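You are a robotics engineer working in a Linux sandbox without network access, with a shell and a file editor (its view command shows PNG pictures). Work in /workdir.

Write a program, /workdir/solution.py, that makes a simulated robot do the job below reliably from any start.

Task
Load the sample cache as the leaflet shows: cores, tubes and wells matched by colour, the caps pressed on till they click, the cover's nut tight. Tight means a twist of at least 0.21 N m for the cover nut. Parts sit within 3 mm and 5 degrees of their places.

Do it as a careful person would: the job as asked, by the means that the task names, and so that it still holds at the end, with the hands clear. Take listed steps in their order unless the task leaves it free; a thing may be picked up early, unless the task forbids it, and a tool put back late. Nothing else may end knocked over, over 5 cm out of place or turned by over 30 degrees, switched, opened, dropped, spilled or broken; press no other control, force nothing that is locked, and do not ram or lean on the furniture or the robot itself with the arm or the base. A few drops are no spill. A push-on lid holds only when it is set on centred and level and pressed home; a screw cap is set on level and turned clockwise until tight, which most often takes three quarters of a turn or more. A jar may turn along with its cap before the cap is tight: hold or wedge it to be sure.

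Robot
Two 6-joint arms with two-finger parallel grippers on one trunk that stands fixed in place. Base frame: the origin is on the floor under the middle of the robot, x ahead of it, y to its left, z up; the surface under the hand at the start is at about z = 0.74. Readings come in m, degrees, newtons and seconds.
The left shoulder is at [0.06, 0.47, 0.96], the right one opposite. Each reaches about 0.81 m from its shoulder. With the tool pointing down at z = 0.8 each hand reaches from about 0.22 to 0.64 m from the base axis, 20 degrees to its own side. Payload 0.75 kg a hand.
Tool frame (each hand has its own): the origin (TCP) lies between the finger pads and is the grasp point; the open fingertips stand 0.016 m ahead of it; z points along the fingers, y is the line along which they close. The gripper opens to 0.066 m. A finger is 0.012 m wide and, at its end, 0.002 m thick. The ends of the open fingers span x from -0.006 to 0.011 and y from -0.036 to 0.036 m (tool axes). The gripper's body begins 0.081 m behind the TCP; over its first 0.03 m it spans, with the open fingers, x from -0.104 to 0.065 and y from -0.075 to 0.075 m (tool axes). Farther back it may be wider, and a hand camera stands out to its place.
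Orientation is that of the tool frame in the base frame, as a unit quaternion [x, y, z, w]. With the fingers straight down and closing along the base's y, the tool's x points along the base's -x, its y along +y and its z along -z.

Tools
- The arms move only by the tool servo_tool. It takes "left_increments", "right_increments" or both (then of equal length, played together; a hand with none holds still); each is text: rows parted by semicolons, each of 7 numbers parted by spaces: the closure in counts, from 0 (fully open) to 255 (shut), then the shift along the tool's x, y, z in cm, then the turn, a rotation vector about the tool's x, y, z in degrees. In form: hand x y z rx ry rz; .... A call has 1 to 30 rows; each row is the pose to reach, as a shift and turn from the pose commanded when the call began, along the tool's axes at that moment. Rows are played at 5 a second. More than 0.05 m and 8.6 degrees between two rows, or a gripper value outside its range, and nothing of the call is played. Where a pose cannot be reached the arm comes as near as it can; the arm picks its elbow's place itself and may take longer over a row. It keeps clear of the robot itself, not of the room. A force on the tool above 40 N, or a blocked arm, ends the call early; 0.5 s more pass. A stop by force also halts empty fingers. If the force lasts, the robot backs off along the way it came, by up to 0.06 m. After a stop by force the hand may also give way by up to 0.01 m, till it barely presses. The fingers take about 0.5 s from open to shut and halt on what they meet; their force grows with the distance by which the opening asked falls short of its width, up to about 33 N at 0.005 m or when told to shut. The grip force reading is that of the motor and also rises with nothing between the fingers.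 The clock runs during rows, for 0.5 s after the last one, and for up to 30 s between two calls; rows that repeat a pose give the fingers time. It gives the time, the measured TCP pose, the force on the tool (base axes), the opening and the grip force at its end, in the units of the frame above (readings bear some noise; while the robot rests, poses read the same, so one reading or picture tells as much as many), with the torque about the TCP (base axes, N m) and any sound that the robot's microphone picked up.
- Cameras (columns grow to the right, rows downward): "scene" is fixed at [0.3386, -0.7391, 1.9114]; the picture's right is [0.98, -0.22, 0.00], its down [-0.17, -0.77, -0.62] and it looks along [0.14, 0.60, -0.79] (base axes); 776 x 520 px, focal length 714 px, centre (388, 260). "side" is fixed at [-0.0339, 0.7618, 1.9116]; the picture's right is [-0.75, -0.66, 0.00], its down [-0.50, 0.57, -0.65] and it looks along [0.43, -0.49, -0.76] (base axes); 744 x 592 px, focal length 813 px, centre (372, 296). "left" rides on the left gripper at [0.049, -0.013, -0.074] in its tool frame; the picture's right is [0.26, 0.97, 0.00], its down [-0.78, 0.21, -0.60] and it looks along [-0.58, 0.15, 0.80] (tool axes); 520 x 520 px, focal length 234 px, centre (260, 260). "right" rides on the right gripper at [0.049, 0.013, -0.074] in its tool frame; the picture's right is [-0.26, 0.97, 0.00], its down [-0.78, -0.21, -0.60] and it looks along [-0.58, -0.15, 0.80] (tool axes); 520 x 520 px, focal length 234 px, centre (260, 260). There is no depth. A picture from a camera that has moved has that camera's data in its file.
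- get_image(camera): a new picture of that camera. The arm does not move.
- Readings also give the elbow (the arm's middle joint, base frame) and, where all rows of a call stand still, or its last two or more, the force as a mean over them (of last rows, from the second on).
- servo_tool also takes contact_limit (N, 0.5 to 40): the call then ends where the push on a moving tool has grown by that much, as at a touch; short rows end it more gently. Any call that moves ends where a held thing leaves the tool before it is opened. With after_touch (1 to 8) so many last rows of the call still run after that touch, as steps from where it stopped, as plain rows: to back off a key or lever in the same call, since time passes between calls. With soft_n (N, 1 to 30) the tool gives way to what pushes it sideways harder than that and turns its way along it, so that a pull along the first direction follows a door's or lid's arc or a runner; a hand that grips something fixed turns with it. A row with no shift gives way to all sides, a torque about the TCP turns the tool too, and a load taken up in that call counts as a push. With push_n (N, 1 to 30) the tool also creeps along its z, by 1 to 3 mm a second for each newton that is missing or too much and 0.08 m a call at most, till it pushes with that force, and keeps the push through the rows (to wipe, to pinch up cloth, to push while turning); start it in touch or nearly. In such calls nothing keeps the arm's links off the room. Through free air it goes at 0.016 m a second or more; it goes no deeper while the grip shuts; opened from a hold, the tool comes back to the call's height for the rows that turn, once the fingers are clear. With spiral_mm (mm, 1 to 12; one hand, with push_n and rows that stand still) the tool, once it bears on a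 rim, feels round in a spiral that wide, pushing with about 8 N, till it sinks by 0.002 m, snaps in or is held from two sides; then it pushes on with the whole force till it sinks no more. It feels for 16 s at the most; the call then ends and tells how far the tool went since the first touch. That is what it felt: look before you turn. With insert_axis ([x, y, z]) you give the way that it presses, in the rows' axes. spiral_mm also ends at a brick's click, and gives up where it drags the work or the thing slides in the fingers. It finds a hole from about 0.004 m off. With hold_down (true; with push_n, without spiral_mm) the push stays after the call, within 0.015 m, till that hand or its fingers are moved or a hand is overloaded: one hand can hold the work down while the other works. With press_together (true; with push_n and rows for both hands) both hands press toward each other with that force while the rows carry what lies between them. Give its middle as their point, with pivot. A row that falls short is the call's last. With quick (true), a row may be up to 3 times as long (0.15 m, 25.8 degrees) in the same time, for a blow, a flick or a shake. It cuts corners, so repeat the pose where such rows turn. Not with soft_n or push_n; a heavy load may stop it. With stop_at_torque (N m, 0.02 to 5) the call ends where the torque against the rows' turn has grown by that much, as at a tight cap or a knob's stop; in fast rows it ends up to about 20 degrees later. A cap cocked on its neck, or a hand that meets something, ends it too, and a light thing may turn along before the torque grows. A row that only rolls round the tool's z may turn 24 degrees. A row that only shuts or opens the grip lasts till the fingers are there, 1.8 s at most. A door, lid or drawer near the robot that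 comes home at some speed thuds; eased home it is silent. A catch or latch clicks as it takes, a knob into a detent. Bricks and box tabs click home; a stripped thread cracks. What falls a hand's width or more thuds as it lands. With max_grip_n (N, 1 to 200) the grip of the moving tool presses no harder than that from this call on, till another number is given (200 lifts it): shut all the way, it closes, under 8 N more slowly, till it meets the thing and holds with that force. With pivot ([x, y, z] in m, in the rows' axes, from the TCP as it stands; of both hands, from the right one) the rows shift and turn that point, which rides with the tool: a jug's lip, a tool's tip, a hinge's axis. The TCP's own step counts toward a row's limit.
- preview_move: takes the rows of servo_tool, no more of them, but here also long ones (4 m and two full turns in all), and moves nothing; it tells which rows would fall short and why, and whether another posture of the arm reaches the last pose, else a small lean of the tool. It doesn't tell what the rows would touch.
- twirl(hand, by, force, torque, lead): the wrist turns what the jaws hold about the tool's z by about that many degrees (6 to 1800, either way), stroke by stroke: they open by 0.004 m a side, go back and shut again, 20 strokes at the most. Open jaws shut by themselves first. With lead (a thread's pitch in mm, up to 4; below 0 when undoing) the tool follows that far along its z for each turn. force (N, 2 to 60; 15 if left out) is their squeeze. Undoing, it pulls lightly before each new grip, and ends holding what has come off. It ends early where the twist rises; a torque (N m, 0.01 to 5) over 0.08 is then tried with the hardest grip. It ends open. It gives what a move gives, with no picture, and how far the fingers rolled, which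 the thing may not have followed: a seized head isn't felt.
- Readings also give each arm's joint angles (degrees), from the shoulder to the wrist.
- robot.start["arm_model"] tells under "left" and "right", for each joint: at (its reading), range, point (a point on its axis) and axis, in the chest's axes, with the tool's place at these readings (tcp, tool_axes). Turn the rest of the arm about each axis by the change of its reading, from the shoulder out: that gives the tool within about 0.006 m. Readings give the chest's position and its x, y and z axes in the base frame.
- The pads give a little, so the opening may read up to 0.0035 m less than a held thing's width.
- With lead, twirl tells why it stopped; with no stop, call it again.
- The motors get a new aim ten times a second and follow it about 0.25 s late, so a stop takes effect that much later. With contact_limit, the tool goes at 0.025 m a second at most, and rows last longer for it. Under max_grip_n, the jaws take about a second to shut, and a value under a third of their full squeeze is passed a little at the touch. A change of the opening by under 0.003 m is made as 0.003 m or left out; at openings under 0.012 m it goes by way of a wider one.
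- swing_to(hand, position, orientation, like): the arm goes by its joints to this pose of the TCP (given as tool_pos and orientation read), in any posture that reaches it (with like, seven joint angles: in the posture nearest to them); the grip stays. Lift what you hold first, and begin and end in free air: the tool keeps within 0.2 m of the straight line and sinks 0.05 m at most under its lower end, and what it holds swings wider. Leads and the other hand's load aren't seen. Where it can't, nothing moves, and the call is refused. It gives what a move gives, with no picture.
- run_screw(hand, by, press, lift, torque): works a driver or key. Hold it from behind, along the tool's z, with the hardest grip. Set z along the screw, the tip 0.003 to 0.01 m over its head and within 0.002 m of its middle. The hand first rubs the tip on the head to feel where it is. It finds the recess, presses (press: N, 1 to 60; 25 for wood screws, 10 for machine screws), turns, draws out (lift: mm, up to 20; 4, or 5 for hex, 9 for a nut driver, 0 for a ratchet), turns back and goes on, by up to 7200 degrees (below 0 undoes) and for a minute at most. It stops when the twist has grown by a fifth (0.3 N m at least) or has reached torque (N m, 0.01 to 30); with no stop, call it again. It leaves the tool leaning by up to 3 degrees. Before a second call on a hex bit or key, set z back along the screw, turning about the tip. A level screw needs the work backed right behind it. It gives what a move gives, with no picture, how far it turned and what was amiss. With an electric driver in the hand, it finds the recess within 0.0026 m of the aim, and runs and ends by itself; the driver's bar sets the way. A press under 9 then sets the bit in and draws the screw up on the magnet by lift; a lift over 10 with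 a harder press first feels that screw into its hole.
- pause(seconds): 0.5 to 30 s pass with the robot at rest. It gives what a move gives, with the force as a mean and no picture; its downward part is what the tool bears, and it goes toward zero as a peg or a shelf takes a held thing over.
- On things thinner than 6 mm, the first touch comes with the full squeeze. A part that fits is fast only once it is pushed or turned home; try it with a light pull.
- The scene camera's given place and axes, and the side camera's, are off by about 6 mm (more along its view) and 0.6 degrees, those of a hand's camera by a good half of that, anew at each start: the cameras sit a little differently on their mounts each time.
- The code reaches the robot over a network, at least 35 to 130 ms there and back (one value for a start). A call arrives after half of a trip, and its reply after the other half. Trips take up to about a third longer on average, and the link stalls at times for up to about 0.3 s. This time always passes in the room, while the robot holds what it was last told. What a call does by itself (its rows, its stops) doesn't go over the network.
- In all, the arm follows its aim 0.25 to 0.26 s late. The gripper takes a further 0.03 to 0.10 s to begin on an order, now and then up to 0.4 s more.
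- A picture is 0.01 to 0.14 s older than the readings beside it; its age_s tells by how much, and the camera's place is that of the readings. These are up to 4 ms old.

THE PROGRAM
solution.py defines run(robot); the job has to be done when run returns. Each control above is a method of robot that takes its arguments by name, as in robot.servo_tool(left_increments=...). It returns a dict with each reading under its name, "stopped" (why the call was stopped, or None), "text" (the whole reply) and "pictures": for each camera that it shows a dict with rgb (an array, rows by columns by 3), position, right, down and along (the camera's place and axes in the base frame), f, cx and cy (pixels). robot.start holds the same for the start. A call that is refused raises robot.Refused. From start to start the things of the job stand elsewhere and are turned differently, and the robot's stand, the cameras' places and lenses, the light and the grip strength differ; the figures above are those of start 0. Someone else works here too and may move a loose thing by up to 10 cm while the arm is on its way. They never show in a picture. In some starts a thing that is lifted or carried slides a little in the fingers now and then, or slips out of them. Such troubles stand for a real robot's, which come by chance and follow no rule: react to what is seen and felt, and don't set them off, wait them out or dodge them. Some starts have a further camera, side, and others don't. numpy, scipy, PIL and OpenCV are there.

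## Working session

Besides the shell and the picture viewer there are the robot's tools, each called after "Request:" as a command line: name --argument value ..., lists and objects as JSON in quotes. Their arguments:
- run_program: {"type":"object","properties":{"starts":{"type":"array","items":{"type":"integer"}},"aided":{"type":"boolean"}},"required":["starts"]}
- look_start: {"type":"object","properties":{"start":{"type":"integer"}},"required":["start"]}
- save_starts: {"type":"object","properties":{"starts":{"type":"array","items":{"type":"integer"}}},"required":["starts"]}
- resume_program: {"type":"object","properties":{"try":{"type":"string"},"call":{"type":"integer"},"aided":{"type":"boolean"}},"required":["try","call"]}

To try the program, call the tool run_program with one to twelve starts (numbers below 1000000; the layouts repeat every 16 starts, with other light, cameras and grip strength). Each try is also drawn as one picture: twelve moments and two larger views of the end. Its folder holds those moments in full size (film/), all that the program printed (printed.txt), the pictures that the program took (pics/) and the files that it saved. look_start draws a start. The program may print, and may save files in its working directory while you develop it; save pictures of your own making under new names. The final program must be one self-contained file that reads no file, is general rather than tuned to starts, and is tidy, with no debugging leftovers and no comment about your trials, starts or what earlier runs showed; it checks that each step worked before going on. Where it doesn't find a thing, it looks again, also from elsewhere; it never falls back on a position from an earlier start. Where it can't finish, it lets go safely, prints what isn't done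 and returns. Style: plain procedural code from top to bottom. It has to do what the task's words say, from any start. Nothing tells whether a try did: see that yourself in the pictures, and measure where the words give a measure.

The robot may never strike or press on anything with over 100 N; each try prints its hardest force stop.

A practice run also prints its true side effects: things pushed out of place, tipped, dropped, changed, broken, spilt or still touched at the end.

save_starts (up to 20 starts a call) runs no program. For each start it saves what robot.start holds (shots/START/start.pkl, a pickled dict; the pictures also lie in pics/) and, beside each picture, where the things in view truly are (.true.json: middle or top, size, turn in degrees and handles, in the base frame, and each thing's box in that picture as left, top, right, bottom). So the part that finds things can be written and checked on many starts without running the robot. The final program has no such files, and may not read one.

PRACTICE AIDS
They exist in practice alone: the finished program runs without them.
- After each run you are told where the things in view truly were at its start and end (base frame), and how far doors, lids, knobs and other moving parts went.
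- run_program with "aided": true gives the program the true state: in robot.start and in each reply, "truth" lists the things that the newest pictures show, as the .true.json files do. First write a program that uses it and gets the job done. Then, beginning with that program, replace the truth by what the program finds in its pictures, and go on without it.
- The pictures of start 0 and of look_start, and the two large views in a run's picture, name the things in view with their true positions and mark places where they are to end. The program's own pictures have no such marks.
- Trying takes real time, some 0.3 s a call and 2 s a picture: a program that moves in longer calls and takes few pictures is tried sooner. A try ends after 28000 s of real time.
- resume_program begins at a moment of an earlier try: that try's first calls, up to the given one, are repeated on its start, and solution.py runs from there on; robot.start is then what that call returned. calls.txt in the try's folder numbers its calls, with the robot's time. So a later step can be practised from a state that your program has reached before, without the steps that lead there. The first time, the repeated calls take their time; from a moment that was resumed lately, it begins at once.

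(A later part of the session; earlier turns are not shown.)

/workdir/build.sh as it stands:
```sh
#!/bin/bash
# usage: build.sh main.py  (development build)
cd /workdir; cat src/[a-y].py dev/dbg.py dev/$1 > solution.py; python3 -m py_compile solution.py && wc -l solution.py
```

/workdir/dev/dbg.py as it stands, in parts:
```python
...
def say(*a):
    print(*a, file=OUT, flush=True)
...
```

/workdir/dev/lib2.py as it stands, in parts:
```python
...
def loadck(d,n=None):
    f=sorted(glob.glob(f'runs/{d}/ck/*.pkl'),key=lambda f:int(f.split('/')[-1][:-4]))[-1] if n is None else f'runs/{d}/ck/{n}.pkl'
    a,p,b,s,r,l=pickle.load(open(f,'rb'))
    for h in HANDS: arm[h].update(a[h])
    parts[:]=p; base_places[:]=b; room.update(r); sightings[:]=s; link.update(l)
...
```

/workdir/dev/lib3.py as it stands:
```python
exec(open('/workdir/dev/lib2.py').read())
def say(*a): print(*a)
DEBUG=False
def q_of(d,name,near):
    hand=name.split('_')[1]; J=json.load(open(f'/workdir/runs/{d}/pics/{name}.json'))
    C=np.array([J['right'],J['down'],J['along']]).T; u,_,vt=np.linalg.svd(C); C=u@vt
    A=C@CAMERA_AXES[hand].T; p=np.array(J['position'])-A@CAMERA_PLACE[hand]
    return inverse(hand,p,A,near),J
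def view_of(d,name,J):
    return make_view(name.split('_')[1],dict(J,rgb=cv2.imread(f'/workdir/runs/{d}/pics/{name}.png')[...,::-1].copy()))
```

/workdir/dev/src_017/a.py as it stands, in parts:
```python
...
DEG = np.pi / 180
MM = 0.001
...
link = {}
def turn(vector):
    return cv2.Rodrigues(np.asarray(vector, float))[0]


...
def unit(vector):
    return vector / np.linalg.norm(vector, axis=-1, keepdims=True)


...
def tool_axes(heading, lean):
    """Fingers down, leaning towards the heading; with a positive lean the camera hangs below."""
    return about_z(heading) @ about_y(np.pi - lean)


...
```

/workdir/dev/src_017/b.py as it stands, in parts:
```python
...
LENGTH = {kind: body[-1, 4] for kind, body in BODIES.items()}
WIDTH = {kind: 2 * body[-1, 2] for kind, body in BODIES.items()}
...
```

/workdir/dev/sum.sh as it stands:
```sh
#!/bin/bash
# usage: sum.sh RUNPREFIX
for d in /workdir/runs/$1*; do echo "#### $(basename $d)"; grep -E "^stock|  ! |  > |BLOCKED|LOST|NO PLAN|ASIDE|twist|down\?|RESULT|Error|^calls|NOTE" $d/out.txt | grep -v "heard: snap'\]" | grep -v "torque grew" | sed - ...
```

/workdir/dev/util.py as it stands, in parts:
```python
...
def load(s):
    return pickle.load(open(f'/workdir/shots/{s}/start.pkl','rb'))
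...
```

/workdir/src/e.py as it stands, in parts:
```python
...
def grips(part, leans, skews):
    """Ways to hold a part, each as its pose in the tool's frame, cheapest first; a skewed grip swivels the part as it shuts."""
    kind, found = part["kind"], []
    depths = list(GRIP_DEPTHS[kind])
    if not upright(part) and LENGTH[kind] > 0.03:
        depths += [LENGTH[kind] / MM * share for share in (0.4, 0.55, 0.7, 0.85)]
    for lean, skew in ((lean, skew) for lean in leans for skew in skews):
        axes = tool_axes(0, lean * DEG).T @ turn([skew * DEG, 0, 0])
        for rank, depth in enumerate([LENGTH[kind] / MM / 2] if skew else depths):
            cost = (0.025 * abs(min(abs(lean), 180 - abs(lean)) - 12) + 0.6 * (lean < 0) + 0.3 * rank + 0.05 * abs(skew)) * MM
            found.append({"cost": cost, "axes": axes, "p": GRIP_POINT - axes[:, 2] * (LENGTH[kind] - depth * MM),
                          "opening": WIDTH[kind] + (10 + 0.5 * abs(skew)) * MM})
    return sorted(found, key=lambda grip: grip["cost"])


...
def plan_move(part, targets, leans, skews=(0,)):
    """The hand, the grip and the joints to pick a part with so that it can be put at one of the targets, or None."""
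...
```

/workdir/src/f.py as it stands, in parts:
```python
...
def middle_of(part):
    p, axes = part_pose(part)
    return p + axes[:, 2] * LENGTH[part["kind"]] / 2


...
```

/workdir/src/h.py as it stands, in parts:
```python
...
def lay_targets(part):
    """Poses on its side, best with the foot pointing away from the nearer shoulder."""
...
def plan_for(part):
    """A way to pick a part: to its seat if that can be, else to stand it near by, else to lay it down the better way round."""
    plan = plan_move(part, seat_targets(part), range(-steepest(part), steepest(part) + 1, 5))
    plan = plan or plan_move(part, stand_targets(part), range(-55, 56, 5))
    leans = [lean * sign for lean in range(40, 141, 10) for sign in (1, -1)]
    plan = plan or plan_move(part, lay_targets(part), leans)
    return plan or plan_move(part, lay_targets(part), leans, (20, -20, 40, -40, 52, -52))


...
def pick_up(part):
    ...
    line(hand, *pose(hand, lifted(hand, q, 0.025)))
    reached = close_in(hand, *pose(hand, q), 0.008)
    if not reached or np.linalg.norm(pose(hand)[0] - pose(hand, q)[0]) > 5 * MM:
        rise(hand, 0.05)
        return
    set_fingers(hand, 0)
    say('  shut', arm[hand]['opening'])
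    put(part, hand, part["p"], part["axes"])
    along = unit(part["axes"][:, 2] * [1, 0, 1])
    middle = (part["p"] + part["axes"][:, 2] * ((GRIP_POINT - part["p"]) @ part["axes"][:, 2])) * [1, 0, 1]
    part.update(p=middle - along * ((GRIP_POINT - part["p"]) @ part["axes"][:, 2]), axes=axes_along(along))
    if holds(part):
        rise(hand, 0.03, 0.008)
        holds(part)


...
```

View /workdir/runs/021_start819/film.png

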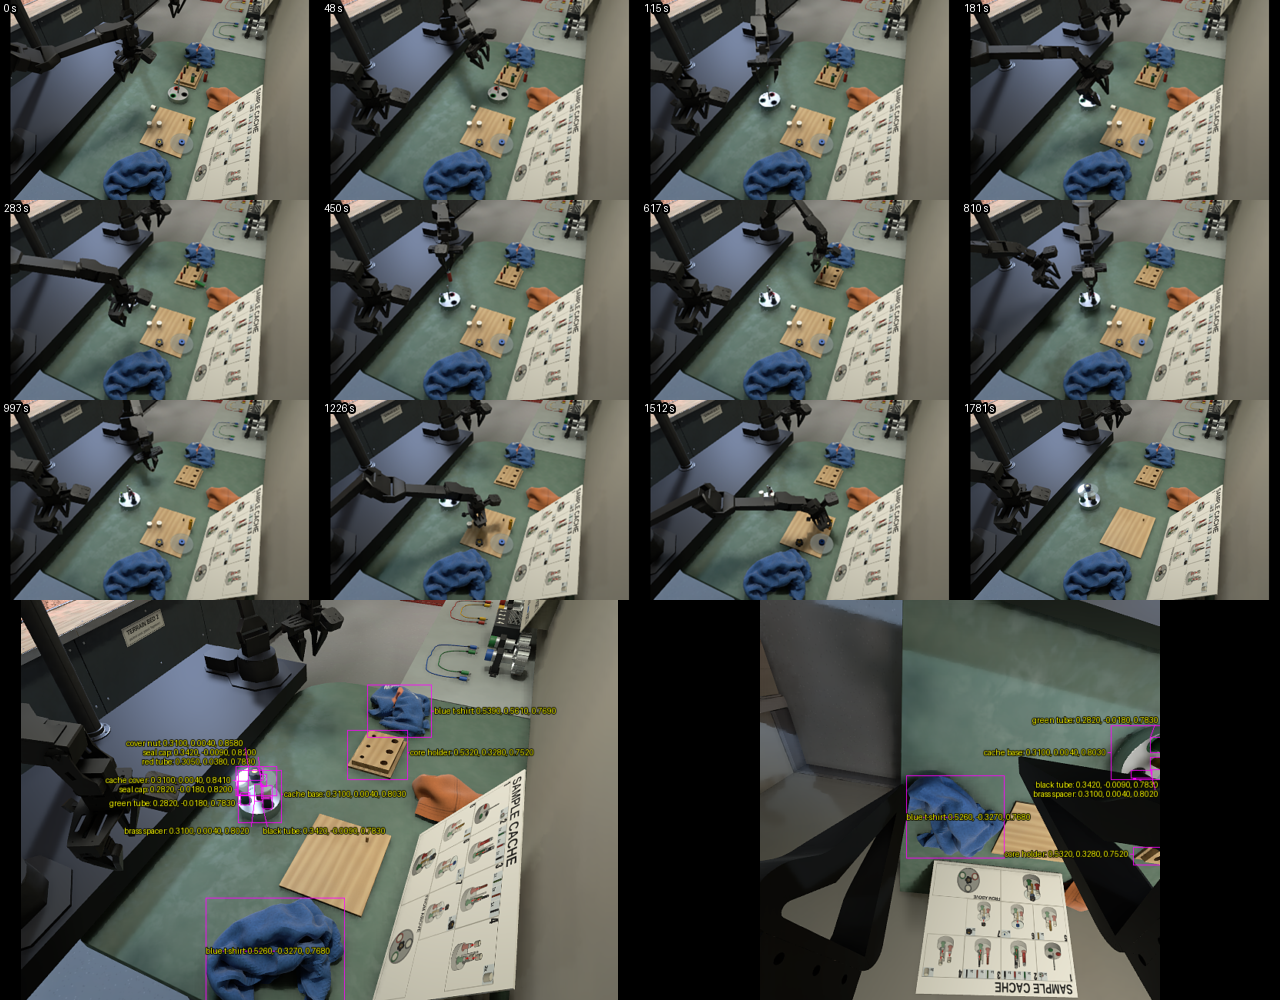

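```bash
cd /workdir; cp dev/m4.py dev/m6.py; cat >> dev/m6.py <<'E'

_rwr=right_way_round; _set_in=set_in
def right_way_round(views,part,p,axes):
    r=_rwr(views,part,p,axes)
    return -r if part['kind']=='cap' and not link.get('true_caps') else r
def set_in(part,q):
    if part['kind']=='cap' and not link.get('true_caps'): link['true_caps']=True; say('  NOTE true cap measure from here')
    _set_in(part,q)
E
./build.sh m6.py
```

```text
1870 solution.py
```

Request:
run_program --starts '[819,820]' --aided true

```text
start 819: the program ran to its end; ended at 1284 s after 925 calls; force stops 0; side effects: none; picture: runs/022_start819/film.png
truly, at the start (base frame, m): cache base middle [0.524, 0.145, 0.803], turned -89.0 degrees; black tube middle [0.568, 0.383, 0.783], turned 89.0 degrees; black basalt core middle [0.501, 0.329, 0.777], turned 89.0 degrees; red tube middle [0.627, 0.331, 0.775], turned -175.0 degrees; red sandstone core middle [0.5, 0.274, 0.777], turned 89.0 degrees; green tube middle [0.566, 0.273, 0.783], turned 89.0 degrees; green olivine core middle [0.502, 0.384, 0.777], turned 89.0 degrees; brass spacer middle [0.645, -0.037, 0.778], turned -80.0 degrees; cache cover middle [0.636, -0.128, 0.756], turned -90.0 degrees; seal cap middle [0.439, 0.014, 0.752], turned 86.0 degrees; seal cap middle [0.509, -0.077, 0.76], turned -86.0 degrees; seal cap middle [0.467, -0.096, 0.76], turned -170.0 degrees; cover nut middle [0.547, -0.166, 0.756], turned -68.0 degrees; cap board middle [0.559, -0.079, 0.753], turned -90.0 degrees; core holder middle [0.534, 0.328, 0.752], turned -91.0 degrees; blue t-shirt middle [0.539, 0.561, 0.769], its own corners (two of the hem, then the upper outer ends) [[0.641, 0.513, 0.742], [0.543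, 0.624, 0.741], [0.543, 0.603, 0.76], [0.576, 0.481, 0.741]], the middle of its top edge [0.472, 0.583, 0.745], 21% lying open
truly, at the end (base frame, m): cache base middle [0.31, 0.004, 0.803], turned -110.0 degrees; black tube middle [0.344, -0.008, 0.783], turned 75.0 degrees; red tube middle [0.304, 0.039, 0.783], turned 134.0 degrees; green tube middle [0.283, -0.018, 0.783], turned -20.0 degrees; green olivine core middle [0.283, -0.018, 0.799], turned -10.0 degrees; brass spacer middle [0.31, 0.004, 0.802], turned 43.0 degrees; cache cover middle [0.31, 0.004, 0.841], turned -34.0 degrees; seal cap middle [0.304, 0.039, 0.82], turned 36.0 degrees; seal cap middle [0.344, -0.008, 0.82], turned -59.0 degrees; seal cap middle [0.283, -0.018, 0.82], turned -144.0 degrees; cover nut middle [0.31, 0.004, 0.858], turned -126.0 degrees; blue t-shirt middle [0.526, -0.327, 0.768], its own corners (two of the hem, then the upper outer ends) [[0.548, -0.245, 0.742], [0.625, -0.41, 0.749], [0.503, -0.384, 0.741], [0.509, -0.3, 0.741]], the middle of its top edge [0.506, -0.392, 0.743], 20% lying open; core holder middle [0.533, 0.328, 0.752], turned -91.0 degrees; blue t-shirt middle [0.539, 0.561, 0.769], its own corners (two of the hem, then the upper outer ends) [[0.641, 0.513, 0.742], [0.543, 0.624, 0.741], [0.543, 0.603, 0.76], [0.576, 0.481, 0.741]], the middle of its top edge [0.472, 0.583, 0.745], 21% lying open
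RESULT 0.41

start 820: the program ran to its end; ended at 1255 s after 941 calls; force stops 0; side effects: none; picture: runs/022_start820/film.png
truly, at the start (base frame, m): cache base middle [0.588, 0.054, 0.803], turned 174.0 degrees; black tube middle [0.576, 0.302, 0.783], turned 92.0 degrees; black basalt core middle [0.512, 0.245, 0.777], turned 92.0 degrees; red tube middle [0.634, 0.306, 0.775], turned -64.0 degrees; red sandstone core middle [0.514, 0.19, 0.777], turned 92.0 degrees; green tube middle [0.58, 0.192, 0.783], turned 92.0 degrees; green olivine core middle [0.51, 0.3, 0.777], turned 92.0 degrees; brass spacer middle [0.666, -0.05, 0.77], turned 151.0 degrees; cache cover middle [0.587, -0.225, 0.756], turned 78.0 degrees; seal cap middle [0.534, -0.087, 0.76], turned -5.0 degrees; seal cap middle [0.487, -0.102, 0.76], turned 103.0 degrees; seal cap middle [0.482, -0.174, 0.76], turned -105.0 degrees; cover nut middle [0.493, -0.245, 0.756], turned 90.0 degrees; core holder middle [0.545, 0.246, 0.752], turned -88.0 degrees; cap board middle [0.558, -0.155, 0.753], turned -90.0 degrees; blue t-shirt middle [0.54, 0.461, 0.769], its own corners (two of the hem, then the upper outer ends) [[0.641, 0.413, 0.742], [0.543, 0.524, 0.741], [0.543, 0.503, 0.76], [0.576, 0.381, 0.741]], the middle of its top edge [0.472, 0.483, 0.745], 21% lying open
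truly, at the end (base frame, m): cache base middle [0.299, 0.003, 0.803], turned 174.0 degrees; black tube middle [0.295, -0.032, 0.783], turned 27.0 degrees; black basalt core middle [0.295, -0.033, 0.799], turned 40.0 degrees; red tube middle [0.331, 0.017, 0.783], turned -160.0 degrees; red sandstone core middle [0.331, 0.017, 0.799], turned 9.0 degrees; green tube middle [0.271, 0.023, 0.783], turned 60.0 degrees; green olivine core middle [0.271, 0.023, 0.799], turned 45.0 degrees; brass spacer middle [0.3, 0.003, 0.802], turned 85.0 degrees; cache cover middle [0.3, 0.003, 0.841], turned 108.0 degrees; seal cap middle [0.271, 0.023, 0.82], turned -31.0 degrees; seal cap middle [0.295, -0.032, 0.82], turned 120.0 degrees; seal cap middle [0.331, 0.017, 0.82], turned -155.0 degrees; cover nut middle [0.299, 0.003, 0.858], turned 165.0 degrees; blue t-shirt middle [0.526, -0.427, 0.768], its own corners (two of the hem, then the upper outer ends) [[0.548, -0.345, 0.742], [0.625, -0.51, 0.749], [0.503, -0.484, 0.741], [0.509, -0.4, 0.741]], the middle of its top edge [0.506, -0.492, 0.743], 20% lying open; blue t-shirt middle [0.54, 0.461, 0.769], its own corners (two of the hem, then the upper outer ends) [[0.641, 0.413, 0.742], [0.543, 0.524, 0.741], [0.543, 0.503, 0.76], [0.576, 0.381, 0.741]], the middle of its top edge [0.472, 0.483, 0.745], 21% lying open; core holder middle [0.542, 0.246, 0.752], turned -88.0 degrees
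RESULT 0.36
```

```bash
cd /workdir; dev/sum.sh 022 120 | grep -v "^stock\|twist"; export OMP_NUM_THREADS=1; python3 - <<'E'
import pickle,numpy as np
L=pickle.load(open('runs/022_start819/log.pkl','rb'))[0]; last={}
for n,name,kw,r,a in L:
    for t in r.get('truth') or []:
        if 'core' in t['name'] and 'holder' not in t['name']: last[t['name']]=(n,t['centre'])
print(last, L[-1][0])
E
./build.sh m5.py
```

```text
#### 022_start819
  NOTE true cap measure from here
  NOTE cap turned over in the hand
  SET ASIDE [0.36 0.19 0.74]
  LOST 0.0
  NOTE base unseen from above 837
  down? [(0.56, (0.2)), (0.58, (0.3)), (0.29, (6.3)), (0.27, (8.4))]
RESULT 0.41 []
calls 923 real 1903
gtube: l b| rtube: l b| btube: l b| rcore: l b| bcore: l b| gcore: l b| Ncap: l Ncap: l Ncap: l l N Ncap: l Ncap: l Ncap: l b| Ncap: r b| Ncap: N Ncap: l b| Nspacer: r b| Ncover: r b| Nnut: r b| 8 
#### 022_start820
  NOTE true cap measure from here
  NOTE cap turned over in the hand
  SET ASIDE [ 0.36 -0.19  0.74]
  NOTE base unseen from above 784
  down? [(0.65, (-0.1)), (0.62, (0.1)), (0.34, (5.8)), (0.35, (9.1))]
RESULT 0.36 []
calls 939 real 1854
gtube: l b| btube: l b| rtube: l b| rcore: l b| bcore: l b| gcore: l b| Ncap: N Ncap: r Ncap: Ncap: Ncap: r Ncap: r r N Ncap: r Ncap: Ncap: r Ncap: r b| Ncap: r b| Ncap: r b| Nspacer: r b| Ncover: r b| Nnut: r b| 8 
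{'black basalt core': (923, [0.344, -0.008, 0.799]), 'red sandstone core': (923, [0.305, 0.039, 0.799]), 'green olivine core': (923, [0.283, -0.018, 0.799])} 923
1874 solution.py
```

Request:
run_program --starts '[821,822,823,824,825,826,827,828]' --aided true

```text
start 821: the program ran to its end; ended at 1716 s after 1375 calls; force stops 0; side effects: none; picture: runs/023_start821/film.png
truly, at the start (base frame, m): cache base middle [0.582, 0.048, 0.803], turned 107.0 degrees; black tube middle [0.59, 0.366, 0.76], turned 26.0 degrees; black basalt core middle [0.518, 0.236, 0.777], turned 92.0 degrees; red tube middle [0.584, 0.238, 0.783], turned 92.0 degrees; red sandstone core middle [0.52, 0.181, 0.777], turned 92.0 degrees; green tube middle [0.586, 0.183, 0.783], turned 92.0 degrees; green olivine core middle [0.517, 0.291, 0.777], turned 92.0 degrees; brass spacer middle [0.45, -0.073, 0.77], turned -173.0 degrees; cache cover middle [0.64, -0.227, 0.756], turned 76.0 degrees; seal cap middle [0.503, -0.112, 0.76], turned -71.0 degrees; seal cap middle [0.449, -0.167, 0.752], turned 3.0 degrees; seal cap middle [0.507, -0.194, 0.76], turned 93.0 degrees; cover nut middle [0.468, -0.272, 0.75], turned 22.0 degrees; core holder middle [0.551, 0.237, 0.752], turned -88.0 degrees; blue t-shirt middle [0.54, 0.462, 0.768], its own corners (two of the hem, then the upper outer ends) [[0.642, 0.413, 0.742], [0.543, 0.524, 0.741], [0.543, 0.503, 0.76], [0.576, 0.382, 0.741]], the middle of its top edge [0.472, 0.483, 0.745], 21% lying open; cap board middle [0.57, -0.161, 0.753], turned -87.0 degrees
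truly, at the end (base frame, m): cache base middle [0.312, 0.0, 0.803], turned 150.0 degrees; black tube middle [0.294, -0.03, 0.783], turned -130.0 degrees; black basalt core middle [0.295, -0.03, 0.799], turned 24.0 degrees; red tube middle [0.347, 0.0, 0.783], turned 106.0 degrees; red sandstone core middle [0.347, 0.0, 0.799], turned 83.0 degrees; green tube middle [0.295, 0.031, 0.783], turned 61.0 degrees; green olivine core middle [0.294, 0.031, 0.799], turned -38.0 degrees; brass spacer middle [0.311, 0.0, 0.802], turned -141.0 degrees; cache cover middle [0.311, 0.0, 0.841], turned 110.0 degrees; seal cap middle [0.295, 0.031, 0.82], turned 1.0 degrees; seal cap middle [0.347, 0.0, 0.82], turned -80.0 degrees; seal cap middle [0.294, -0.03, 0.82], turned -27.0 degrees; cover nut middle [0.312, 0.0, 0.858], turned -139.0 degrees; blue t-shirt middle [0.526, -0.427, 0.768], its own corners (two of the hem, then the upper outer ends) [[0.548, -0.345, 0.742], [0.625, -0.51, 0.749], [0.502, -0.484, 0.741], [0.509, -0.4, 0.741]], the middle of its top edge [0.506, -0.492, 0.743], 20% lying open; blue t-shirt middle [0.54, 0.462, 0.768], its own corners (two of the hem, then the upper outer ends) [[0.643, 0.414, 0.742], [0.543, 0.524, 0.741], [0.543, 0.504, 0.76], [0.577, 0.383, 0.741]], the middle of its top edge [0.472, 0.483, 0.745], 21% lying open; core holder middle [0.55, 0.237, 0.752], turned -88.0 degrees
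RESULT 0.38

start 822: the program ran to its end; ended at 1519 s after 1203 calls; force stops 0; side effects: none; picture: runs/023_start822/film.png
truly, at the start (base frame, m): cache base middle [0.598, 0.048, 0.803], turned -81.0 degrees; black tube middle [0.658, 0.31, 0.75], turned 91.0 degrees; black basalt core middle [0.521, 0.228, 0.777], turned 90.0 degrees; red tube middle [0.587, 0.228, 0.783], turned 90.0 degrees; red sandstone core middle [0.521, 0.173, 0.777], turned 90.0 degrees; green tube middle [0.638, 0.217, 0.775], turned 60.0 degrees; green olivine core middle [0.521, 0.283, 0.777], turned 90.0 degrees; brass spacer middle [0.548, -0.051, 0.778], turned 8.0 degrees; cache cover middle [0.603, -0.22, 0.756], turned 10.0 degrees; seal cap middle [0.465, -0.019, 0.752], turned 13.0 degrees; seal cap middle [0.511, -0.109, 0.76], turned -150.0 degrees; seal cap middle [0.448, -0.192, 0.752], turned 105.0 degrees; cover nut middle [0.508, -0.247, 0.756], turned 94.0 degrees; core holder middle [0.554, 0.228, 0.752], turned -90.0 degrees; blue t-shirt middle [0.54, 0.46, 0.769], its own corners (two of the hem, then the upper outer ends) [[0.642, 0.412, 0.742], [0.543, 0.524, 0.741], [0.543, 0.503, 0.76], [0.576, 0.381, 0.741]], the middle of its top edge [0.472, 0.483, 0.745], 21% lying open; cap board middle [0.566, -0.152, 0.753], turned -86.0 degrees
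truly, at the end (base frame, m): cache base middle [0.311, 0.009, 0.803], turned -63.0 degrees; black tube middle [0.342, 0.025, 0.783], turned -65.0 degrees; black basalt core middle [0.341, 0.025, 0.799], turned 19.0 degrees; red tube middle [0.281, 0.028, 0.783], turned -175.0 degrees; red sandstone core middle [0.282, 0.028, 0.799], turned 50.0 degrees; green tube middle [0.309, -0.026, 0.783], turned 0.0 degrees; green olivine core middle [0.309, -0.026, 0.799], turned 48.0 degrees; brass spacer middle [0.311, 0.009, 0.802], turned 65.0 degrees; cache cover middle [0.311, 0.009, 0.841], turned 51.0 degrees; seal cap middle [0.281, 0.028, 0.82], turned -130.0 degrees; seal cap middle [0.309, -0.026, 0.82], turned -126.0 degrees; seal cap middle [0.342, 0.025, 0.82], turned 57.0 degrees; cover nut middle [0.311, 0.009, 0.858], turned -170.0 degrees; blue t-shirt middle [0.526, -0.427, 0.768], its own corners (two of the hem, then the upper outer ends) [[0.548, -0.345, 0.742], [0.625, -0.51, 0.749], [0.502, -0.484, 0.741], [0.509, -0.4, 0.741]], the middle of its top edge [0.506, -0.492, 0.743], 20% lying open; blue t-shirt middle [0.54, 0.46, 0.769], its own corners (two of the hem, then the upper outer ends) [[0.642, 0.412, 0.742], [0.543, 0.524, 0.741], [0.543, 0.503, 0.76], [0.576, 0.381, 0.741]], the middle of its top edge [0.472, 0.483, 0.745], 21% lying open; core holder middle [0.553, 0.229, 0.752], turned -90.0 degrees
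RESULT 0.36

start 823: the program ran to its end; ended at 1433 s after 1184 calls; force stops 0; side effects: none; picture: runs/023_start823/film.png
truly, at the start (base frame, m): cache base middle [0.59, 0.069, 0.803], turned -89.0 degrees; black tube middle [0.61, 0.321, 0.783], turned -156.0 degrees; black basalt core middle [0.506, 0.241, 0.777], turned 84.0 degrees; red tube middle [0.572, 0.235, 0.783], turned 84.0 degrees; red sandstone core middle [0.501, 0.186, 0.777], turned 84.0 degrees; green tube middle [0.567, 0.18, 0.783], turned 84.0 degrees; green olivine core middle [0.512, 0.296, 0.777], turned 84.0 degrees; brass spacer middle [0.628, -0.068, 0.778], turned -116.0 degrees; cache cover middle [0.592, -0.222, 0.756], turned -69.0 degrees; seal cap middle [0.453, -0.027, 0.752], turned 87.0 degrees; seal cap middle [0.503, -0.104, 0.76], turned -176.0 degrees; seal cap middle [0.481, -0.171, 0.76], turned -143.0 degrees; cover nut middle [0.493, -0.245, 0.756], turned 90.0 degrees; core holder middle [0.539, 0.238, 0.752], turned -96.0 degrees; blue t-shirt middle [0.54, 0.46, 0.769], its own corners (two of the hem, then the upper outer ends) [[0.642, 0.412, 0.742], [0.543, 0.524, 0.741], [0.543, 0.503, 0.76], [0.576, 0.381, 0.741]], the middle of its top edge [0.472, 0.483, 0.745], 21% lying open; cap board middle [0.558, -0.155, 0.753], turned -90.0 degrees
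truly, at the end (base frame, m): cache base middle [0.301, 0.003, 0.803], turned -58.0 degrees; black tube middle [0.331, 0.022, 0.783], turned 116.0 degrees; black basalt core middle [0.331, 0.022, 0.799], turned 12.0 degrees; red tube middle [0.27, 0.019, 0.783], turned 49.0 degrees; red sandstone core middle [0.27, 0.019, 0.799], turned 41.0 degrees; green tube middle [0.303, -0.032, 0.783], turned 28.0 degrees; green olivine core middle [0.303, -0.032, 0.799], turned 35.0 degrees; brass spacer middle [0.628, -0.068, 0.778], turned -116.0 degrees; cache cover middle [0.592, -0.222, 0.756], turned -69.0 degrees; seal cap middle [0.27, 0.019, 0.82], turned 7.0 degrees; seal cap middle [0.598, -0.015, 0.752], turned -121.0 degrees; seal cap middle [0.303, -0.032, 0.82], turned -114.0 degrees; cover nut middle [0.493, -0.245, 0.756], turned 90.0 degrees; blue t-shirt middle [0.526, -0.427, 0.768], its own corners (two of the hem, then the upper outer ends) [[0.548, -0.345, 0.742], [0.625, -0.51, 0.749], [0.502, -0.484, 0.741], [0.509, -0.4, 0.741]], the middle of its top edge [0.506, -0.492, 0.743], 20% lying open; blue t-shirt middle [0.54, 0.46, 0.769], its own corners (two of the hem, then the upper outer ends) [[0.642, 0.412, 0.742], [0.543, 0.524, 0.741], [0.543, 0.503, 0.76], [0.576, 0.381, 0.741]], the middle of its top edge [0.472, 0.483, 0.745], 21% lying open; core holder middle [0.537, 0.238, 0.752], turned -96.0 degrees
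RESULT False

start 824: the program ran to its end; ended at 1790 s after 1370 calls; force stops 0; side effects: none; picture: runs/023_start824/film.png
truly, at the start (base frame, m): cache base middle [0.604, 0.066, 0.803], turned -89.0 degrees; black tube middle [0.584, 0.283, 0.783], turned 91.0 degrees; black basalt core middle [0.519, 0.227, 0.777], turned 91.0 degrees; red tube middle [0.632, 0.208, 0.775], turned 4.0 degrees; red sandstone core middle [0.519, 0.172, 0.777], turned 91.0 degrees; green tube middle [0.585, 0.173, 0.783], turned 91.0 degrees; green olivine core middle [0.518, 0.282, 0.777], turned 91.0 degrees; brass spacer middle [0.488, -0.008, 0.747], turned -168.0 degrees; cache cover middle [0.639, -0.195, 0.756], turned 168.0 degrees; seal cap middle [0.513, -0.084, 0.76], turned -55.0 degrees; seal cap middle [0.508, -0.147, 0.76], turned 89.0 degrees; seal cap middle [0.434, -0.161, 0.752], turned -100.0 degrees; cover nut middle [0.539, -0.215, 0.756], turned -57.0 degrees; cap board middle [0.558, -0.155, 0.753], turned -90.0 degrees; core holder middle [0.552, 0.227, 0.752], turned -89.0 degrees; blue t-shirt middle [0.526, -0.427, 0.768], its own corners (two of the hem, then the upper outer ends) [[0.548, -0.345, 0.742], [0.625, -0.51, 0.749], [0.502, -0.484, 0.741], [0.509, -0.4, 0.741]], the middle of its top edge [0.506, -0.492, 0.743], 20% lying open
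truly, at the end (base frame, m): cache base middle [0.304, 0.003, 0.803], turned -92.0 degrees; black tube middle [0.34, 0.001, 0.783], turned 100.0 degrees; black basalt core middle [0.34, 0.001, 0.799], turned 93.0 degrees; red tube middle [0.288, 0.034, 0.783], turned -34.0 degrees; red sandstone core middle [0.288, 0.034, 0.799], turned 58.0 degrees; green tube middle [0.286, -0.027, 0.783], turned 10.0 degrees; green olivine core middle [0.286, -0.027, 0.799], turned 0.0 degrees; brass spacer middle [0.304, 0.003, 0.802], turned -170.0 degrees; cache cover middle [0.305, 0.002, 0.841], turned -158.0 degrees; seal cap middle [0.288, 0.034, 0.82], turned 11.0 degrees; seal cap middle [0.286, -0.027, 0.82], turned 104.0 degrees; seal cap middle [0.34, 0.001, 0.82], turned -153.0 degrees; cover nut middle [0.304, 0.003, 0.858], turned 107.0 degrees; blue t-shirt middle [0.526, -0.427, 0.768], its own corners (two of the hem, then the upper outer ends) [[0.548, -0.345, 0.742], [0.625, -0.51, 0.749], [0.502, -0.484, 0.741], [0.509, -0.4, 0.741]], the middle of its top edge [0.506, -0.492, 0.743], 20% lying open; blue t-shirt middle [0.54, 0.46, 0.769], its own corners (two of the hem, then the upper outer ends) [[0.642, 0.412, 0.742], [0.543, 0.524, 0.741], [0.543, 0.503, 0.76], [0.576, 0.381, 0.741]], the middle of its top edge [0.472, 0.483, 0.745], 21% lying open; core holder middle [0.55, 0.228, 0.752], turned -90.0 degrees
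RESULT 0.37

start 825: the program ran to its end; ended at 1503 s after 1228 calls; force stops 0; side effects: none; picture: runs/023_start825/film.png
truly, at the start (base frame, m): cache base middle [0.556, -0.06, 0.803], turned -89.0 degrees; black tube middle [0.577, 0.266, 0.759], turned 117.0 degrees; black basalt core middle [0.514, 0.138, 0.777], turned 81.0 degrees; red tube middle [0.579, 0.128, 0.783], turned 81.0 degrees; red sandstone core middle [0.505, 0.084, 0.777], turned 81.0 degrees; green tube middle [0.57, 0.074, 0.783], turned 81.0 degrees; green olivine core middle [0.522, 0.193, 0.777], turned 81.0 degrees; brass spacer middle [0.448, -0.161, 0.77], turned 48.0 degrees; cache cover middle [0.612, -0.304, 0.756], turned 90.0 degrees; seal cap middle [0.566, -0.191, 0.76], turned -131.0 degrees; seal cap middle [0.484, -0.242, 0.76], turned 77.0 degrees; seal cap middle [0.512, -0.288, 0.76], turned 90.0 degrees; cover nut middle [0.511, -0.348, 0.756], turned 90.0 degrees; core holder middle [0.546, 0.133, 0.752], turned -99.0 degrees; cap board middle [0.577, -0.259, 0.753], turned -90.0 degrees; blue t-shirt middle [0.54, 0.362, 0.768], its own corners (two of the hem, then the upper outer ends) [[0.642, 0.313, 0.742], [0.543, 0.424, 0.741], [0.543, 0.404, 0.76], [0.579, 0.281, 0.741]], the middle of its top edge [0.472, 0.383, 0.745], 21% lying open
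truly, at the end (base frame, m): cache base middle [0.294, -0.003, 0.803], turned -106.0 degrees; black tube middle [0.328, -0.013, 0.783], turned -142.0 degrees; black basalt core middle [0.328, -0.013, 0.799], turned 65.0 degrees; red tube middle [0.286, 0.031, 0.783], turned 50.0 degrees; red sandstone core middle [0.285, 0.031, 0.799], turned 58.0 degrees; green tube middle [0.269, -0.027, 0.783], turned 90.0 degrees; green olivine core middle [0.27, -0.028, 0.799], turned -81.0 degrees; brass spacer middle [0.294, -0.003, 0.802], turned 80.0 degrees; cache cover middle [0.294, -0.002, 0.841], turned 133.0 degrees; seal cap middle [0.269, -0.027, 0.82], turned -99.0 degrees; seal cap middle [0.286, 0.031, 0.82], turned 142.0 degrees; seal cap middle [0.328, -0.013, 0.82], turned 70.0 degrees; cover nut middle [0.294, -0.003, 0.858], turned 87.0 degrees; blue t-shirt middle [0.54, 0.362, 0.768], its own corners (two of the hem, then the upper outer ends) [[0.642, 0.313, 0.742], [0.543, 0.424, 0.741], [0.543, 0.404, 0.76], [0.579, 0.281, 0.741]], the middle of its top edge [0.472, 0.383, 0.745], 21% lying open; blue t-shirt middle [0.526, -0.527, 0.768], its own corners (two of the hem, then the upper outer ends) [[0.548, -0.445, 0.742], [0.626, -0.61, 0.749], [0.503, -0.584, 0.741], [0.509, -0.5, 0.741]], the middle of its top edge [0.506, -0.592, 0.743], 20% lying open; cap board middle [0.577, -0.259, 0.753], turned -90.0 degrees
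RESULT 0.36

start 826: the program ran to its end; ended at 1259 s after 1010 calls; force stops 0; side effects: none; picture: runs/023_start826/film.png
truly, at the start (base frame, m): cache base middle [0.582, 0.045, 0.803], turned -93.0 degrees; black tube middle [0.569, 0.292, 0.783], turned 96.0 degrees; black basalt core middle [0.509, 0.23, 0.777], turned 96.0 degrees; red tube middle [0.575, 0.237, 0.783], turned 96.0 degrees; red sandstone core middle [0.515, 0.175, 0.777], turned 96.0 degrees; green tube middle [0.581, 0.182, 0.783], turned 96.0 degrees; green olivine core middle [0.503, 0.284, 0.777], turned 96.0 degrees; brass spacer middle [0.449, -0.204, 0.77], turned -49.0 degrees; cache cover middle [0.631, -0.21, 0.756], turned -157.0 degrees; seal cap middle [0.477, -0.017, 0.752], turned -1.0 degrees; seal cap middle [0.549, -0.105, 0.76], turned 10.0 degrees; seal cap middle [0.485, -0.125, 0.76], turned 136.0 degrees; cover nut middle [0.452, -0.269, 0.75], turned -91.0 degrees; core holder middle [0.542, 0.233, 0.752], turned -84.0 degrees; cap board middle [0.558, -0.155, 0.753], turned -90.0 degrees; blue t-shirt middle [0.54, 0.461, 0.769], its own corners (two of the hem, then the upper outer ends) [[0.641, 0.413, 0.742], [0.543, 0.524, 0.741], [0.543, 0.503, 0.76], [0.576, 0.381, 0.741]], the middle of its top edge [0.472, 0.483, 0.745], 21% lying open
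truly, at the end (base frame, m): cache base middle [0.305, 0.009, 0.803], turned -82.0 degrees; black tube middle [0.339, 0.014, 0.783], turned 115.0 degrees; black basalt core middle [0.339, 0.014, 0.799], turned 88.0 degrees; red tube middle [0.284, 0.036, 0.783], turned 62.0 degrees; red sandstone core middle [0.284, 0.036, 0.799], turned 69.0 degrees; green tube middle [0.292, -0.024, 0.783], turned 21.0 degrees; green olivine core middle [0.292, -0.024, 0.799], turned 43.0 degrees; brass spacer middle [0.305, 0.008, 0.802], turned -74.0 degrees; cache cover middle [0.305, 0.008, 0.841], turned -115.0 degrees; seal cap middle [0.339, 0.014, 0.82], turned -124.0 degrees; seal cap middle [0.292, -0.024, 0.82], turned 33.0 degrees; seal cap middle [0.284, 0.036, 0.82], turned -147.0 degrees; cover nut middle [0.305, 0.009, 0.858], turned 120.0 degrees; blue t-shirt middle [0.526, -0.427, 0.768], its own corners (two of the hem, then the upper outer ends) [[0.548, -0.345, 0.742], [0.625, -0.51, 0.749], [0.503, -0.484, 0.741], [0.509, -0.4, 0.741]], the middle of its top edge [0.506, -0.492, 0.743], 20% lying open; blue t-shirt middle [0.54, 0.461, 0.769], its own corners (two of the hem, then the upper outer ends) [[0.641, 0.413, 0.742], [0.543, 0.524, 0.741], [0.543, 0.503, 0.76], [0.576, 0.381, 0.741]], the middle of its top edge [0.472, 0.483, 0.745], 21% lying open; core holder middle [0.541, 0.233, 0.752], turned -84.0 degrees
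RESULT 0.39

start 827: the program ran to its end; ended at 1465 s after 1115 calls; force stops 0; side effects: none; picture: runs/023_start827/film.png
truly, at the start (base frame, m): cache base middle [0.554, 0.045, 0.803], turned -97.0 degrees; black tube middle [0.575, 0.37, 0.76], turned 178.0 degrees; black basalt core middle [0.534, 0.24, 0.777], turned 93.0 degrees; red tube middle [0.6, 0.244, 0.783], turned 93.0 degrees; red sandstone core middle [0.537, 0.185, 0.777], turned 93.0 degrees; green tube middle [0.671, 0.186, 0.75], turned -93.0 degrees; green olivine core middle [0.531, 0.295, 0.777], turned 93.0 degrees; brass spacer middle [0.544, -0.091, 0.778], turned 85.0 degrees; cache cover middle [0.664, -0.199, 0.756], turned -18.0 degrees; seal cap middle [0.509, -0.099, 0.76], turned 90.0 degrees; seal cap middle [0.51, -0.154, 0.76], turned 90.0 degrees; seal cap middle [0.51, -0.209, 0.76], turned 90.0 degrees; cover nut middle [0.511, -0.269, 0.756], turned 90.0 degrees; core holder middle [0.567, 0.242, 0.752], turned -87.0 degrees; blue t-shirt middle [0.54, 0.462, 0.768], its own corners (two of the hem, then the upper outer ends) [[0.642, 0.413, 0.742], [0.543, 0.524, 0.741], [0.543, 0.503, 0.76], [0.58, 0.381, 0.741]], the middle of its top edge [0.472, 0.483, 0.745], 20% lying open; cap board middle [0.575, -0.179, 0.753], turned -90.0 degrees
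truly, at the end (base frame, m): cache base middle [0.301, -0.002, 0.803], turned -66.0 degrees; black tube middle [0.333, 0.011, 0.783], turned -70.0 degrees; black basalt core middle [0.333, 0.011, 0.799], turned -28.0 degrees; red tube middle [0.272, 0.018, 0.783], turned 42.0 degrees; red sandstone core middle [0.272, 0.018, 0.799], turned 51.0 degrees; green tube middle [0.297, -0.037, 0.783], turned 167.0 degrees; green olivine core middle [0.297, -0.037, 0.799], turned 50.0 degrees; brass spacer middle [0.301, -0.002, 0.802], turned 125.0 degrees; cache cover middle [0.301, -0.002, 0.841], turned 39.0 degrees; seal cap middle [0.272, 0.018, 0.82], turned 175.0 degrees; seal cap middle [0.297, -0.037, 0.82], turned 115.0 degrees; seal cap middle [0.333, 0.011, 0.82], turned 83.0 degrees; cover nut middle [0.301, -0.002, 0.858], turned -150.0 degrees; blue t-shirt middle [0.526, -0.427, 0.768], its own corners (two of the hem, then the upper outer ends) [[0.548, -0.345, 0.742], [0.625, -0.51, 0.749], [0.502, -0.484, 0.741], [0.509, -0.4, 0.741]], the middle of its top edge [0.506, -0.492, 0.743], 20% lying open; blue t-shirt middle [0.54, 0.462, 0.768], its own corners (two of the hem, then the upper outer ends) [[0.643, 0.414, 0.742], [0.543, 0.524, 0.741], [0.543, 0.504, 0.76], [0.581, 0.382, 0.741]], the middle of its top edge [0.472, 0.483, 0.745], 21% lying open; core holder middle [0.564, 0.243, 0.752], turned -87.0 degrees
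RESULT 0.38

start 828: the program ran to its end; ended at 1663 s after 1289 calls; force stops 0; side effects: none; picture: runs/023_start828/film.png
truly, at the start (base frame, m): cache base middle [0.508, 0.096, 0.803], turned -86.0 degrees; black tube middle [0.659, 0.335, 0.75], turned 84.0 degrees; black basalt core middle [0.518, 0.283, 0.777], turned 84.0 degrees; red tube middle [0.584, 0.276, 0.783], turned 84.0 degrees; red sandstone core middle [0.513, 0.228, 0.777], turned 84.0 degrees; green tube middle [0.666, 0.271, 0.75], turned 94.0 degrees; green olivine core middle [0.524, 0.337, 0.777], turned 84.0 degrees; brass spacer middle [0.593, -0.068, 0.778], turned -32.0 degrees; cache cover middle [0.665, -0.179, 0.756], turned 89.0 degrees; seal cap middle [0.544, -0.036, 0.76], turned 62.0 degrees; seal cap middle [0.453, -0.062, 0.752], turned -53.0 degrees; seal cap middle [0.545, -0.114, 0.76], turned 162.0 degrees; cover nut middle [0.54, -0.218, 0.756], turned -60.0 degrees; core holder middle [0.551, 0.279, 0.752], turned -96.0 degrees; blue t-shirt middle [0.526, -0.377, 0.768], its own corners (two of the hem, then the upper outer ends) [[0.548, -0.295, 0.742], [0.625, -0.46, 0.749], [0.503, -0.434, 0.741], [0.509, -0.35, 0.741]], the middle of its top edge [0.506, -0.442, 0.743], 20% lying open
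truly, at the end (base frame, m): cache base middle [0.311, 0.004, 0.803], turned -69.0 degrees; black tube middle [0.343, 0.016, 0.783], turned -90.0 degrees; black basalt core middle [0.343, 0.016, 0.799], turned -9.0 degrees; red tube middle [0.284, 0.026, 0.783], turned 35.0 degrees; red sandstone core middle [0.284, 0.026, 0.799], turned 11.0 degrees; green tube middle [0.305, -0.03, 0.783], turned -48.0 degrees; green olivine core middle [0.304, -0.03, 0.799], turned 105.0 degrees; brass spacer middle [0.311, 0.004, 0.802], turned -145.0 degrees; cache cover middle [0.311, 0.004, 0.841], turned 87.0 degrees; seal cap middle [0.284, 0.026, 0.82], turned 41.0 degrees; seal cap middle [0.305, -0.03, 0.82], turned -36.0 degrees; seal cap middle [0.343, 0.016, 0.82], turned 151.0 degrees; cover nut middle [0.311, 0.004, 0.858], turned -45.0 degrees; blue t-shirt middle [0.526, -0.377, 0.768], its own corners (two of the hem, then the upper outer ends) [[0.548, -0.295, 0.742], [0.625, -0.46, 0.749], [0.503, -0.434, 0.741], [0.509, -0.35, 0.741]], the middle of its top edge [0.506, -0.442, 0.743], 20% lying open; core holder middle [0.55, 0.28, 0.752], turned -95.0 degrees; blue t-shirt middle [0.539, 0.511, 0.769], its own corners (two of the hem, then the upper outer ends) [[0.641, 0.463, 0.742], [0.543, 0.574, 0.741], [0.543, 0.553, 0.76], [0.576, 0.431, 0.741]], the middle of its top edge [0.472, 0.533, 0.745], 21% lying open
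RESULT 0.37
```

```bash
cd /workdir; for d in runs/023*; do echo "$(basename $d) rel $(grep -c 'test release' $d/out.txt) lost $(grep -c LOST $d/out.txt) blocked $(grep -c BLOCKED $d/out.txt) noplan $(grep -c 'NO PLAN' $d/out.txt) aside $(grep -c ASIDE $d/out.txt) turned $(grep -c 'turned over' $d/out.txt) stocks $(grep -c ^stock $d/out.txt)"; done; tail -32 runs/023_start823/out.txt | cut -c1-190
```

```text
023_start821 rel 7 lost 8 blocked 0 noplan 0 aside 0 turned 0 stocks 10
023_start822 rel 5 lost 5 blocked 0 noplan 0 aside 0 turned 0 stocks 8
023_start823 rel 5 lost 6 blocked 0 noplan 5 aside 0 turned 0 stocks 12
023_start824 rel 8 lost 8 blocked 1 noplan 0 aside 0 turned 0 stocks 10
023_start825 rel 7 lost 7 blocked 0 noplan 0 aside 0 turned 0 stocks 9
023_start826 rel 4 lost 4 blocked 1 noplan 0 aside 0 turned 0 stocks 6
023_start827 rel 5 lost 5 blocked 0 noplan 0 aside 0 turned 0 stocks 7
023_start828 rel 6 lost 6 blocked 0 noplan 0 aside 0 turned 0 stocks 8
== cap None base call 854
== cap None room call 854
  plan right [40.31 54.64 59.1  -3.39 58.02 -7.22] lean 10 score 5.8
  refit 0.78 [(0.9, 0.98, array([ 0.11,  0.29, -0.05]), array([-0.01, -0.  ,  1.  ])), (0.9, 0.98, array([ 0.07,  0.27, -0.03]), array([-0.01, -0.  ,  1.  ]))]
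    off [-0.04 -0.46  0.88]
  shut 0.0218
  NOTE test release cap None 0.034 869
== cap None right call 871
  LOST 0.0
== cap None None call 874
stock rtube:base gtube:base btube:base rcore:base gcore:base bcore:base cap:base cap:1.75/1.5 cap:base spacer:1.70/1.1 cover:1.66/1.5 nut:1.61/0.6 call 935
== cap None room call 935
  NO PLAN
== cap None None call 935
stock rtube:base gtube:base btube:base rcore:base gcore:base bcore:base cap:base cap:1.81/1.2 cap:base spacer:1.71/1.5 cover:1.65/1.6 nut:1.59/1.0 call 997
== cap None room call 997
  NO PLAN
== cap None None call 997
stock rtube:base gtube:base btube:base rcore:base gcore:base bcore:base cap:base cap:1.80/1.6 cap:base spacer:1.72/1.4 cover:1.63/1.2 nut:1.58/1.3 call 1059
== cap None room call 1059
  NO PLAN
== cap None None call 1059
stock rtube:base gtube:base btube:base rcore:base gcore:base bcore:base cap:base cap:1.77/1.1 cap:base spacer:1.68/1.2 cover:1.64/1.3 nut:1.60/0.6 call 1121
== cap None room call 1121
  NO PLAN
== cap None None call 1121
stock rtube:base gtube:base btube:base rcore:base gcore:base bcore:base cap:base cap:1.78/1.2 cap:base spacer:1.71/1.5 cover:1.62/0.9 nut:1.52/1.1 call 1183
== cap None room call 1183
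  NO PLAN
== cap None None call 1183
RESULT False [(None, 'cap'), (None, 'spacer'), (None, 'cover'), (None, 'nut')]
calls 1184 real 2235
```

```bash
cd /workdir; export OMP_NUM_THREADS=1 OPENBLAS_NUM_THREADS=1; python3 - <<'E'
s=open('src/e.py').read()
s=s.replace('''        axes = tool_axes(0, lean * DEG).T @ turn([skew * DEG, 0, 0])
''','''        axes = tool_axes(0, lean * DEG).T @ turn([skew * DEG, 0, 0])
        cos, sin = np.abs(axes[1, 1:])
        across = min(WIDTH[kind] * cos + LENGTH[kind] * sin, (WIDTH[kind] + 15 * MM * sin) / (cos + 1e-9))
''').replace('''"opening": WIDTH[kind] + (10 + 0.5 * abs(skew)) * MM})''','''"opening": across + 10 * MM})''')
open('src/e.py','w').write(s)
s=open('src/h.py').read()
s=s.replace('''leans, (20, -20, 40, -40, 52, -52))''','''leans, (20, -20, 70, -70, 90) if part["kind"] == "cap" else (20, -20, 40, -40, 52, -52))''')
s=s.replace('''    plan = plan or plan_move(part, lay_targets(part), leans)
    return plan or plan_move(part, lay_targets(part), leans, (20, -20, 70, -70, 90) if part["kind"] == "cap" else (20, -20, 40, -40, 52, -52))
''','''    skews = (20, -20, 70, -70, 90) if part["kind"] == "cap" else (20, -20, 40, -40, 52, -52)
    return plan or plan_move(part, lay_targets(part), leans) or plan_move(part, lay_targets(part), leans, skews)
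''')
s=s.replace('''    along = unit(part["axes"][:, 2] * [1, 0, 1])
''','''    by_ends = part["kind"] == "cap" and abs(part["axes"][1, 2]) > 0.7
    along = unit(part["axes"][:, 2] * ([0, 1, 0] if by_ends else [1, 0, 1]))
''')
s=s.replace('''else to lay it down the better way round."""''','''else to lay it down nearer or the better way round."""''')
open('src/h.py','w').write(s)
E
sed -n '/^def plan_for/,/^def goal_for/p;/^def pick_up/,/^def bring_to/p' src/h.py
cat > dev/t61.py <<'E'
exec(open('/workdir/dev/lib3.py').read())
stock_report=lambda:''; say=lambda *a:None
for d in ('023_start823','017_start815','017_start816'):
    T=open(f'runs/{d}/out.txt').read().split('\n'); i=[k for k,l in enumerate(T) if 'NO PLAN' in l][0]; w=T[i-1].split(); loadck(d,int(w[-1]))
    part=[p for p in parts if p['kind']==w[1] and str(p['colour'])==w[2] and p['frame']!='base'][0]; part['frame']='room'; t=time.time(); pl=plan_for(part)
    print(d,w,middle_of(part),part['axes'][:,2],pl and (pl['hand'],pl['q']/DEG,pl['grip']['opening'],pl['score']*1000,pl['grip']['axes'][:,2]),round(time.time()-t))
E
python3 dev/t61.py
```

```text
def plan_for(part):
    """A way to pick a part: to its seat if that can be, else to stand it near by, else to lay it down nearer or the better way round."""
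    plan = plan_move(part, seat_targets(part), range(-steepest(part), steepest(part) + 1, 5))
    plan = plan or plan_move(part, stand_targets(part), range(-55, 56, 5))
    leans = [lean * sign for lean in range(40, 141, 10) for sign in (1, -1)]
    skews = (20, -20, 70, -70, 90) if part["kind"] == "cap" else (20, -20, 40, -40, 52, -52)
    return plan or plan_move(part, lay_targets(part), leans) or plan_move(part, lay_targets(part), leans, skews)


def goal_for(part):
def pick_up(part):
    plan = plan_for(part)
    if plan is None:
        say('  NO PLAN')
        part["frame"] = None
        return
    hand = plan["hand"]
    say('  plan', hand, plan['q'] / DEG, 'lean', round(np.arccos(-plan['grip']['axes'][2, 2]) / DEG), 'score', round(plan['score'] / MM, 1))
    set_fingers(hand, FULL_OPENING)
    views = [look_from(hand, middle_of(part), 0.6 * SIDE[hand], 0.08, 0.12, part)]
    if not travel(hand, lifted(hand, plan["q"], 0.045)):
        return
    if not refit_loose([view for view in views + [look(hand)] if view], part):
        part["frame"] = None
        return
    q = pick_pose(hand, part, plan["grip"], (bodies(part), None), near=plan["q"])[1]
    if q is None or np.linalg.norm(pose(hand, q)[0] - pose(hand, plan["q"])[0]) > 0.012:
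        return
    set_fingers(hand, plan["grip"]["opening"])
    line(hand, *pose(hand, lifted(hand, q, 0.025)))
    reached = close_in(hand, *pose(hand, q), 0.008)
    if not reached or np.linalg.norm(pose(hand)[0] - pose(hand, q)[0]) > 5 * MM:
        rise(hand, 0.05)
        return
    set_fingers(hand, 0)
    say('  shut', arm[hand]['opening'])
    put(part, hand, part["p"], part["axes"])
    by_ends = part["kind"] == "cap" and abs(part["axes"][1, 2]) > 0.7
    along = unit(part["axes"][:, 2] * ([0, 1, 0] if by_ends else [1, 0, 1]))
    middle = (part["p"] + part["axes"][:, 2] * ((GRIP_POINT - part["p"]) @ part["axes"][:, 2])) * [1, 0, 1]
    part.update(p=middle - along * ((GRIP_POINT - part["p"]) @ part["axes"][:, 2]), axes=axes_along(along))
    if holds(part):
        rise(hand, 0.03, 0.008)
        holds(part)


def bring_to(part, foot, direction):
023_start823 ['==', 'cap', 'None', 'room', 'call', '935'] [ 0.6  -0.01  0.75] [-0.87  0.5  -0.05] ('right', array([ 43.31,  65.02,  48.91, -18.9 ,  26.89,  11.8 ]), np.float64(0.04057316781452067), np.float64(-1.63545727587864), array([ 0.22,  0.94, -0.26])) 2
017_start815 ['==', 'tube', 'black', 'room', 'call', '412'] [0.68 0.23 0.75] [-0.67 -0.74  0.01] ('left', array([-27.55,  64.06,  47.4 ,  30.02,  46.49, 102.78]), np.float64(0.03589176671797711), np.float64(2.451506546110682), array([-0.81,  0.34, -0.47])) 1
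017_start816 ['==', 'tube', 'red', 'room', 'call', '387'] [0.68 0.3  0.75] [-0.27 -0.96  0.02] ('left', array([-25.74,  65.42,  44.13,  37.67,  58.14,  81.79]), np.float64(0.03589176671797711), np.float64(1.6533004801695577), array([-0.81,  0.34, -0.47])) 1
```

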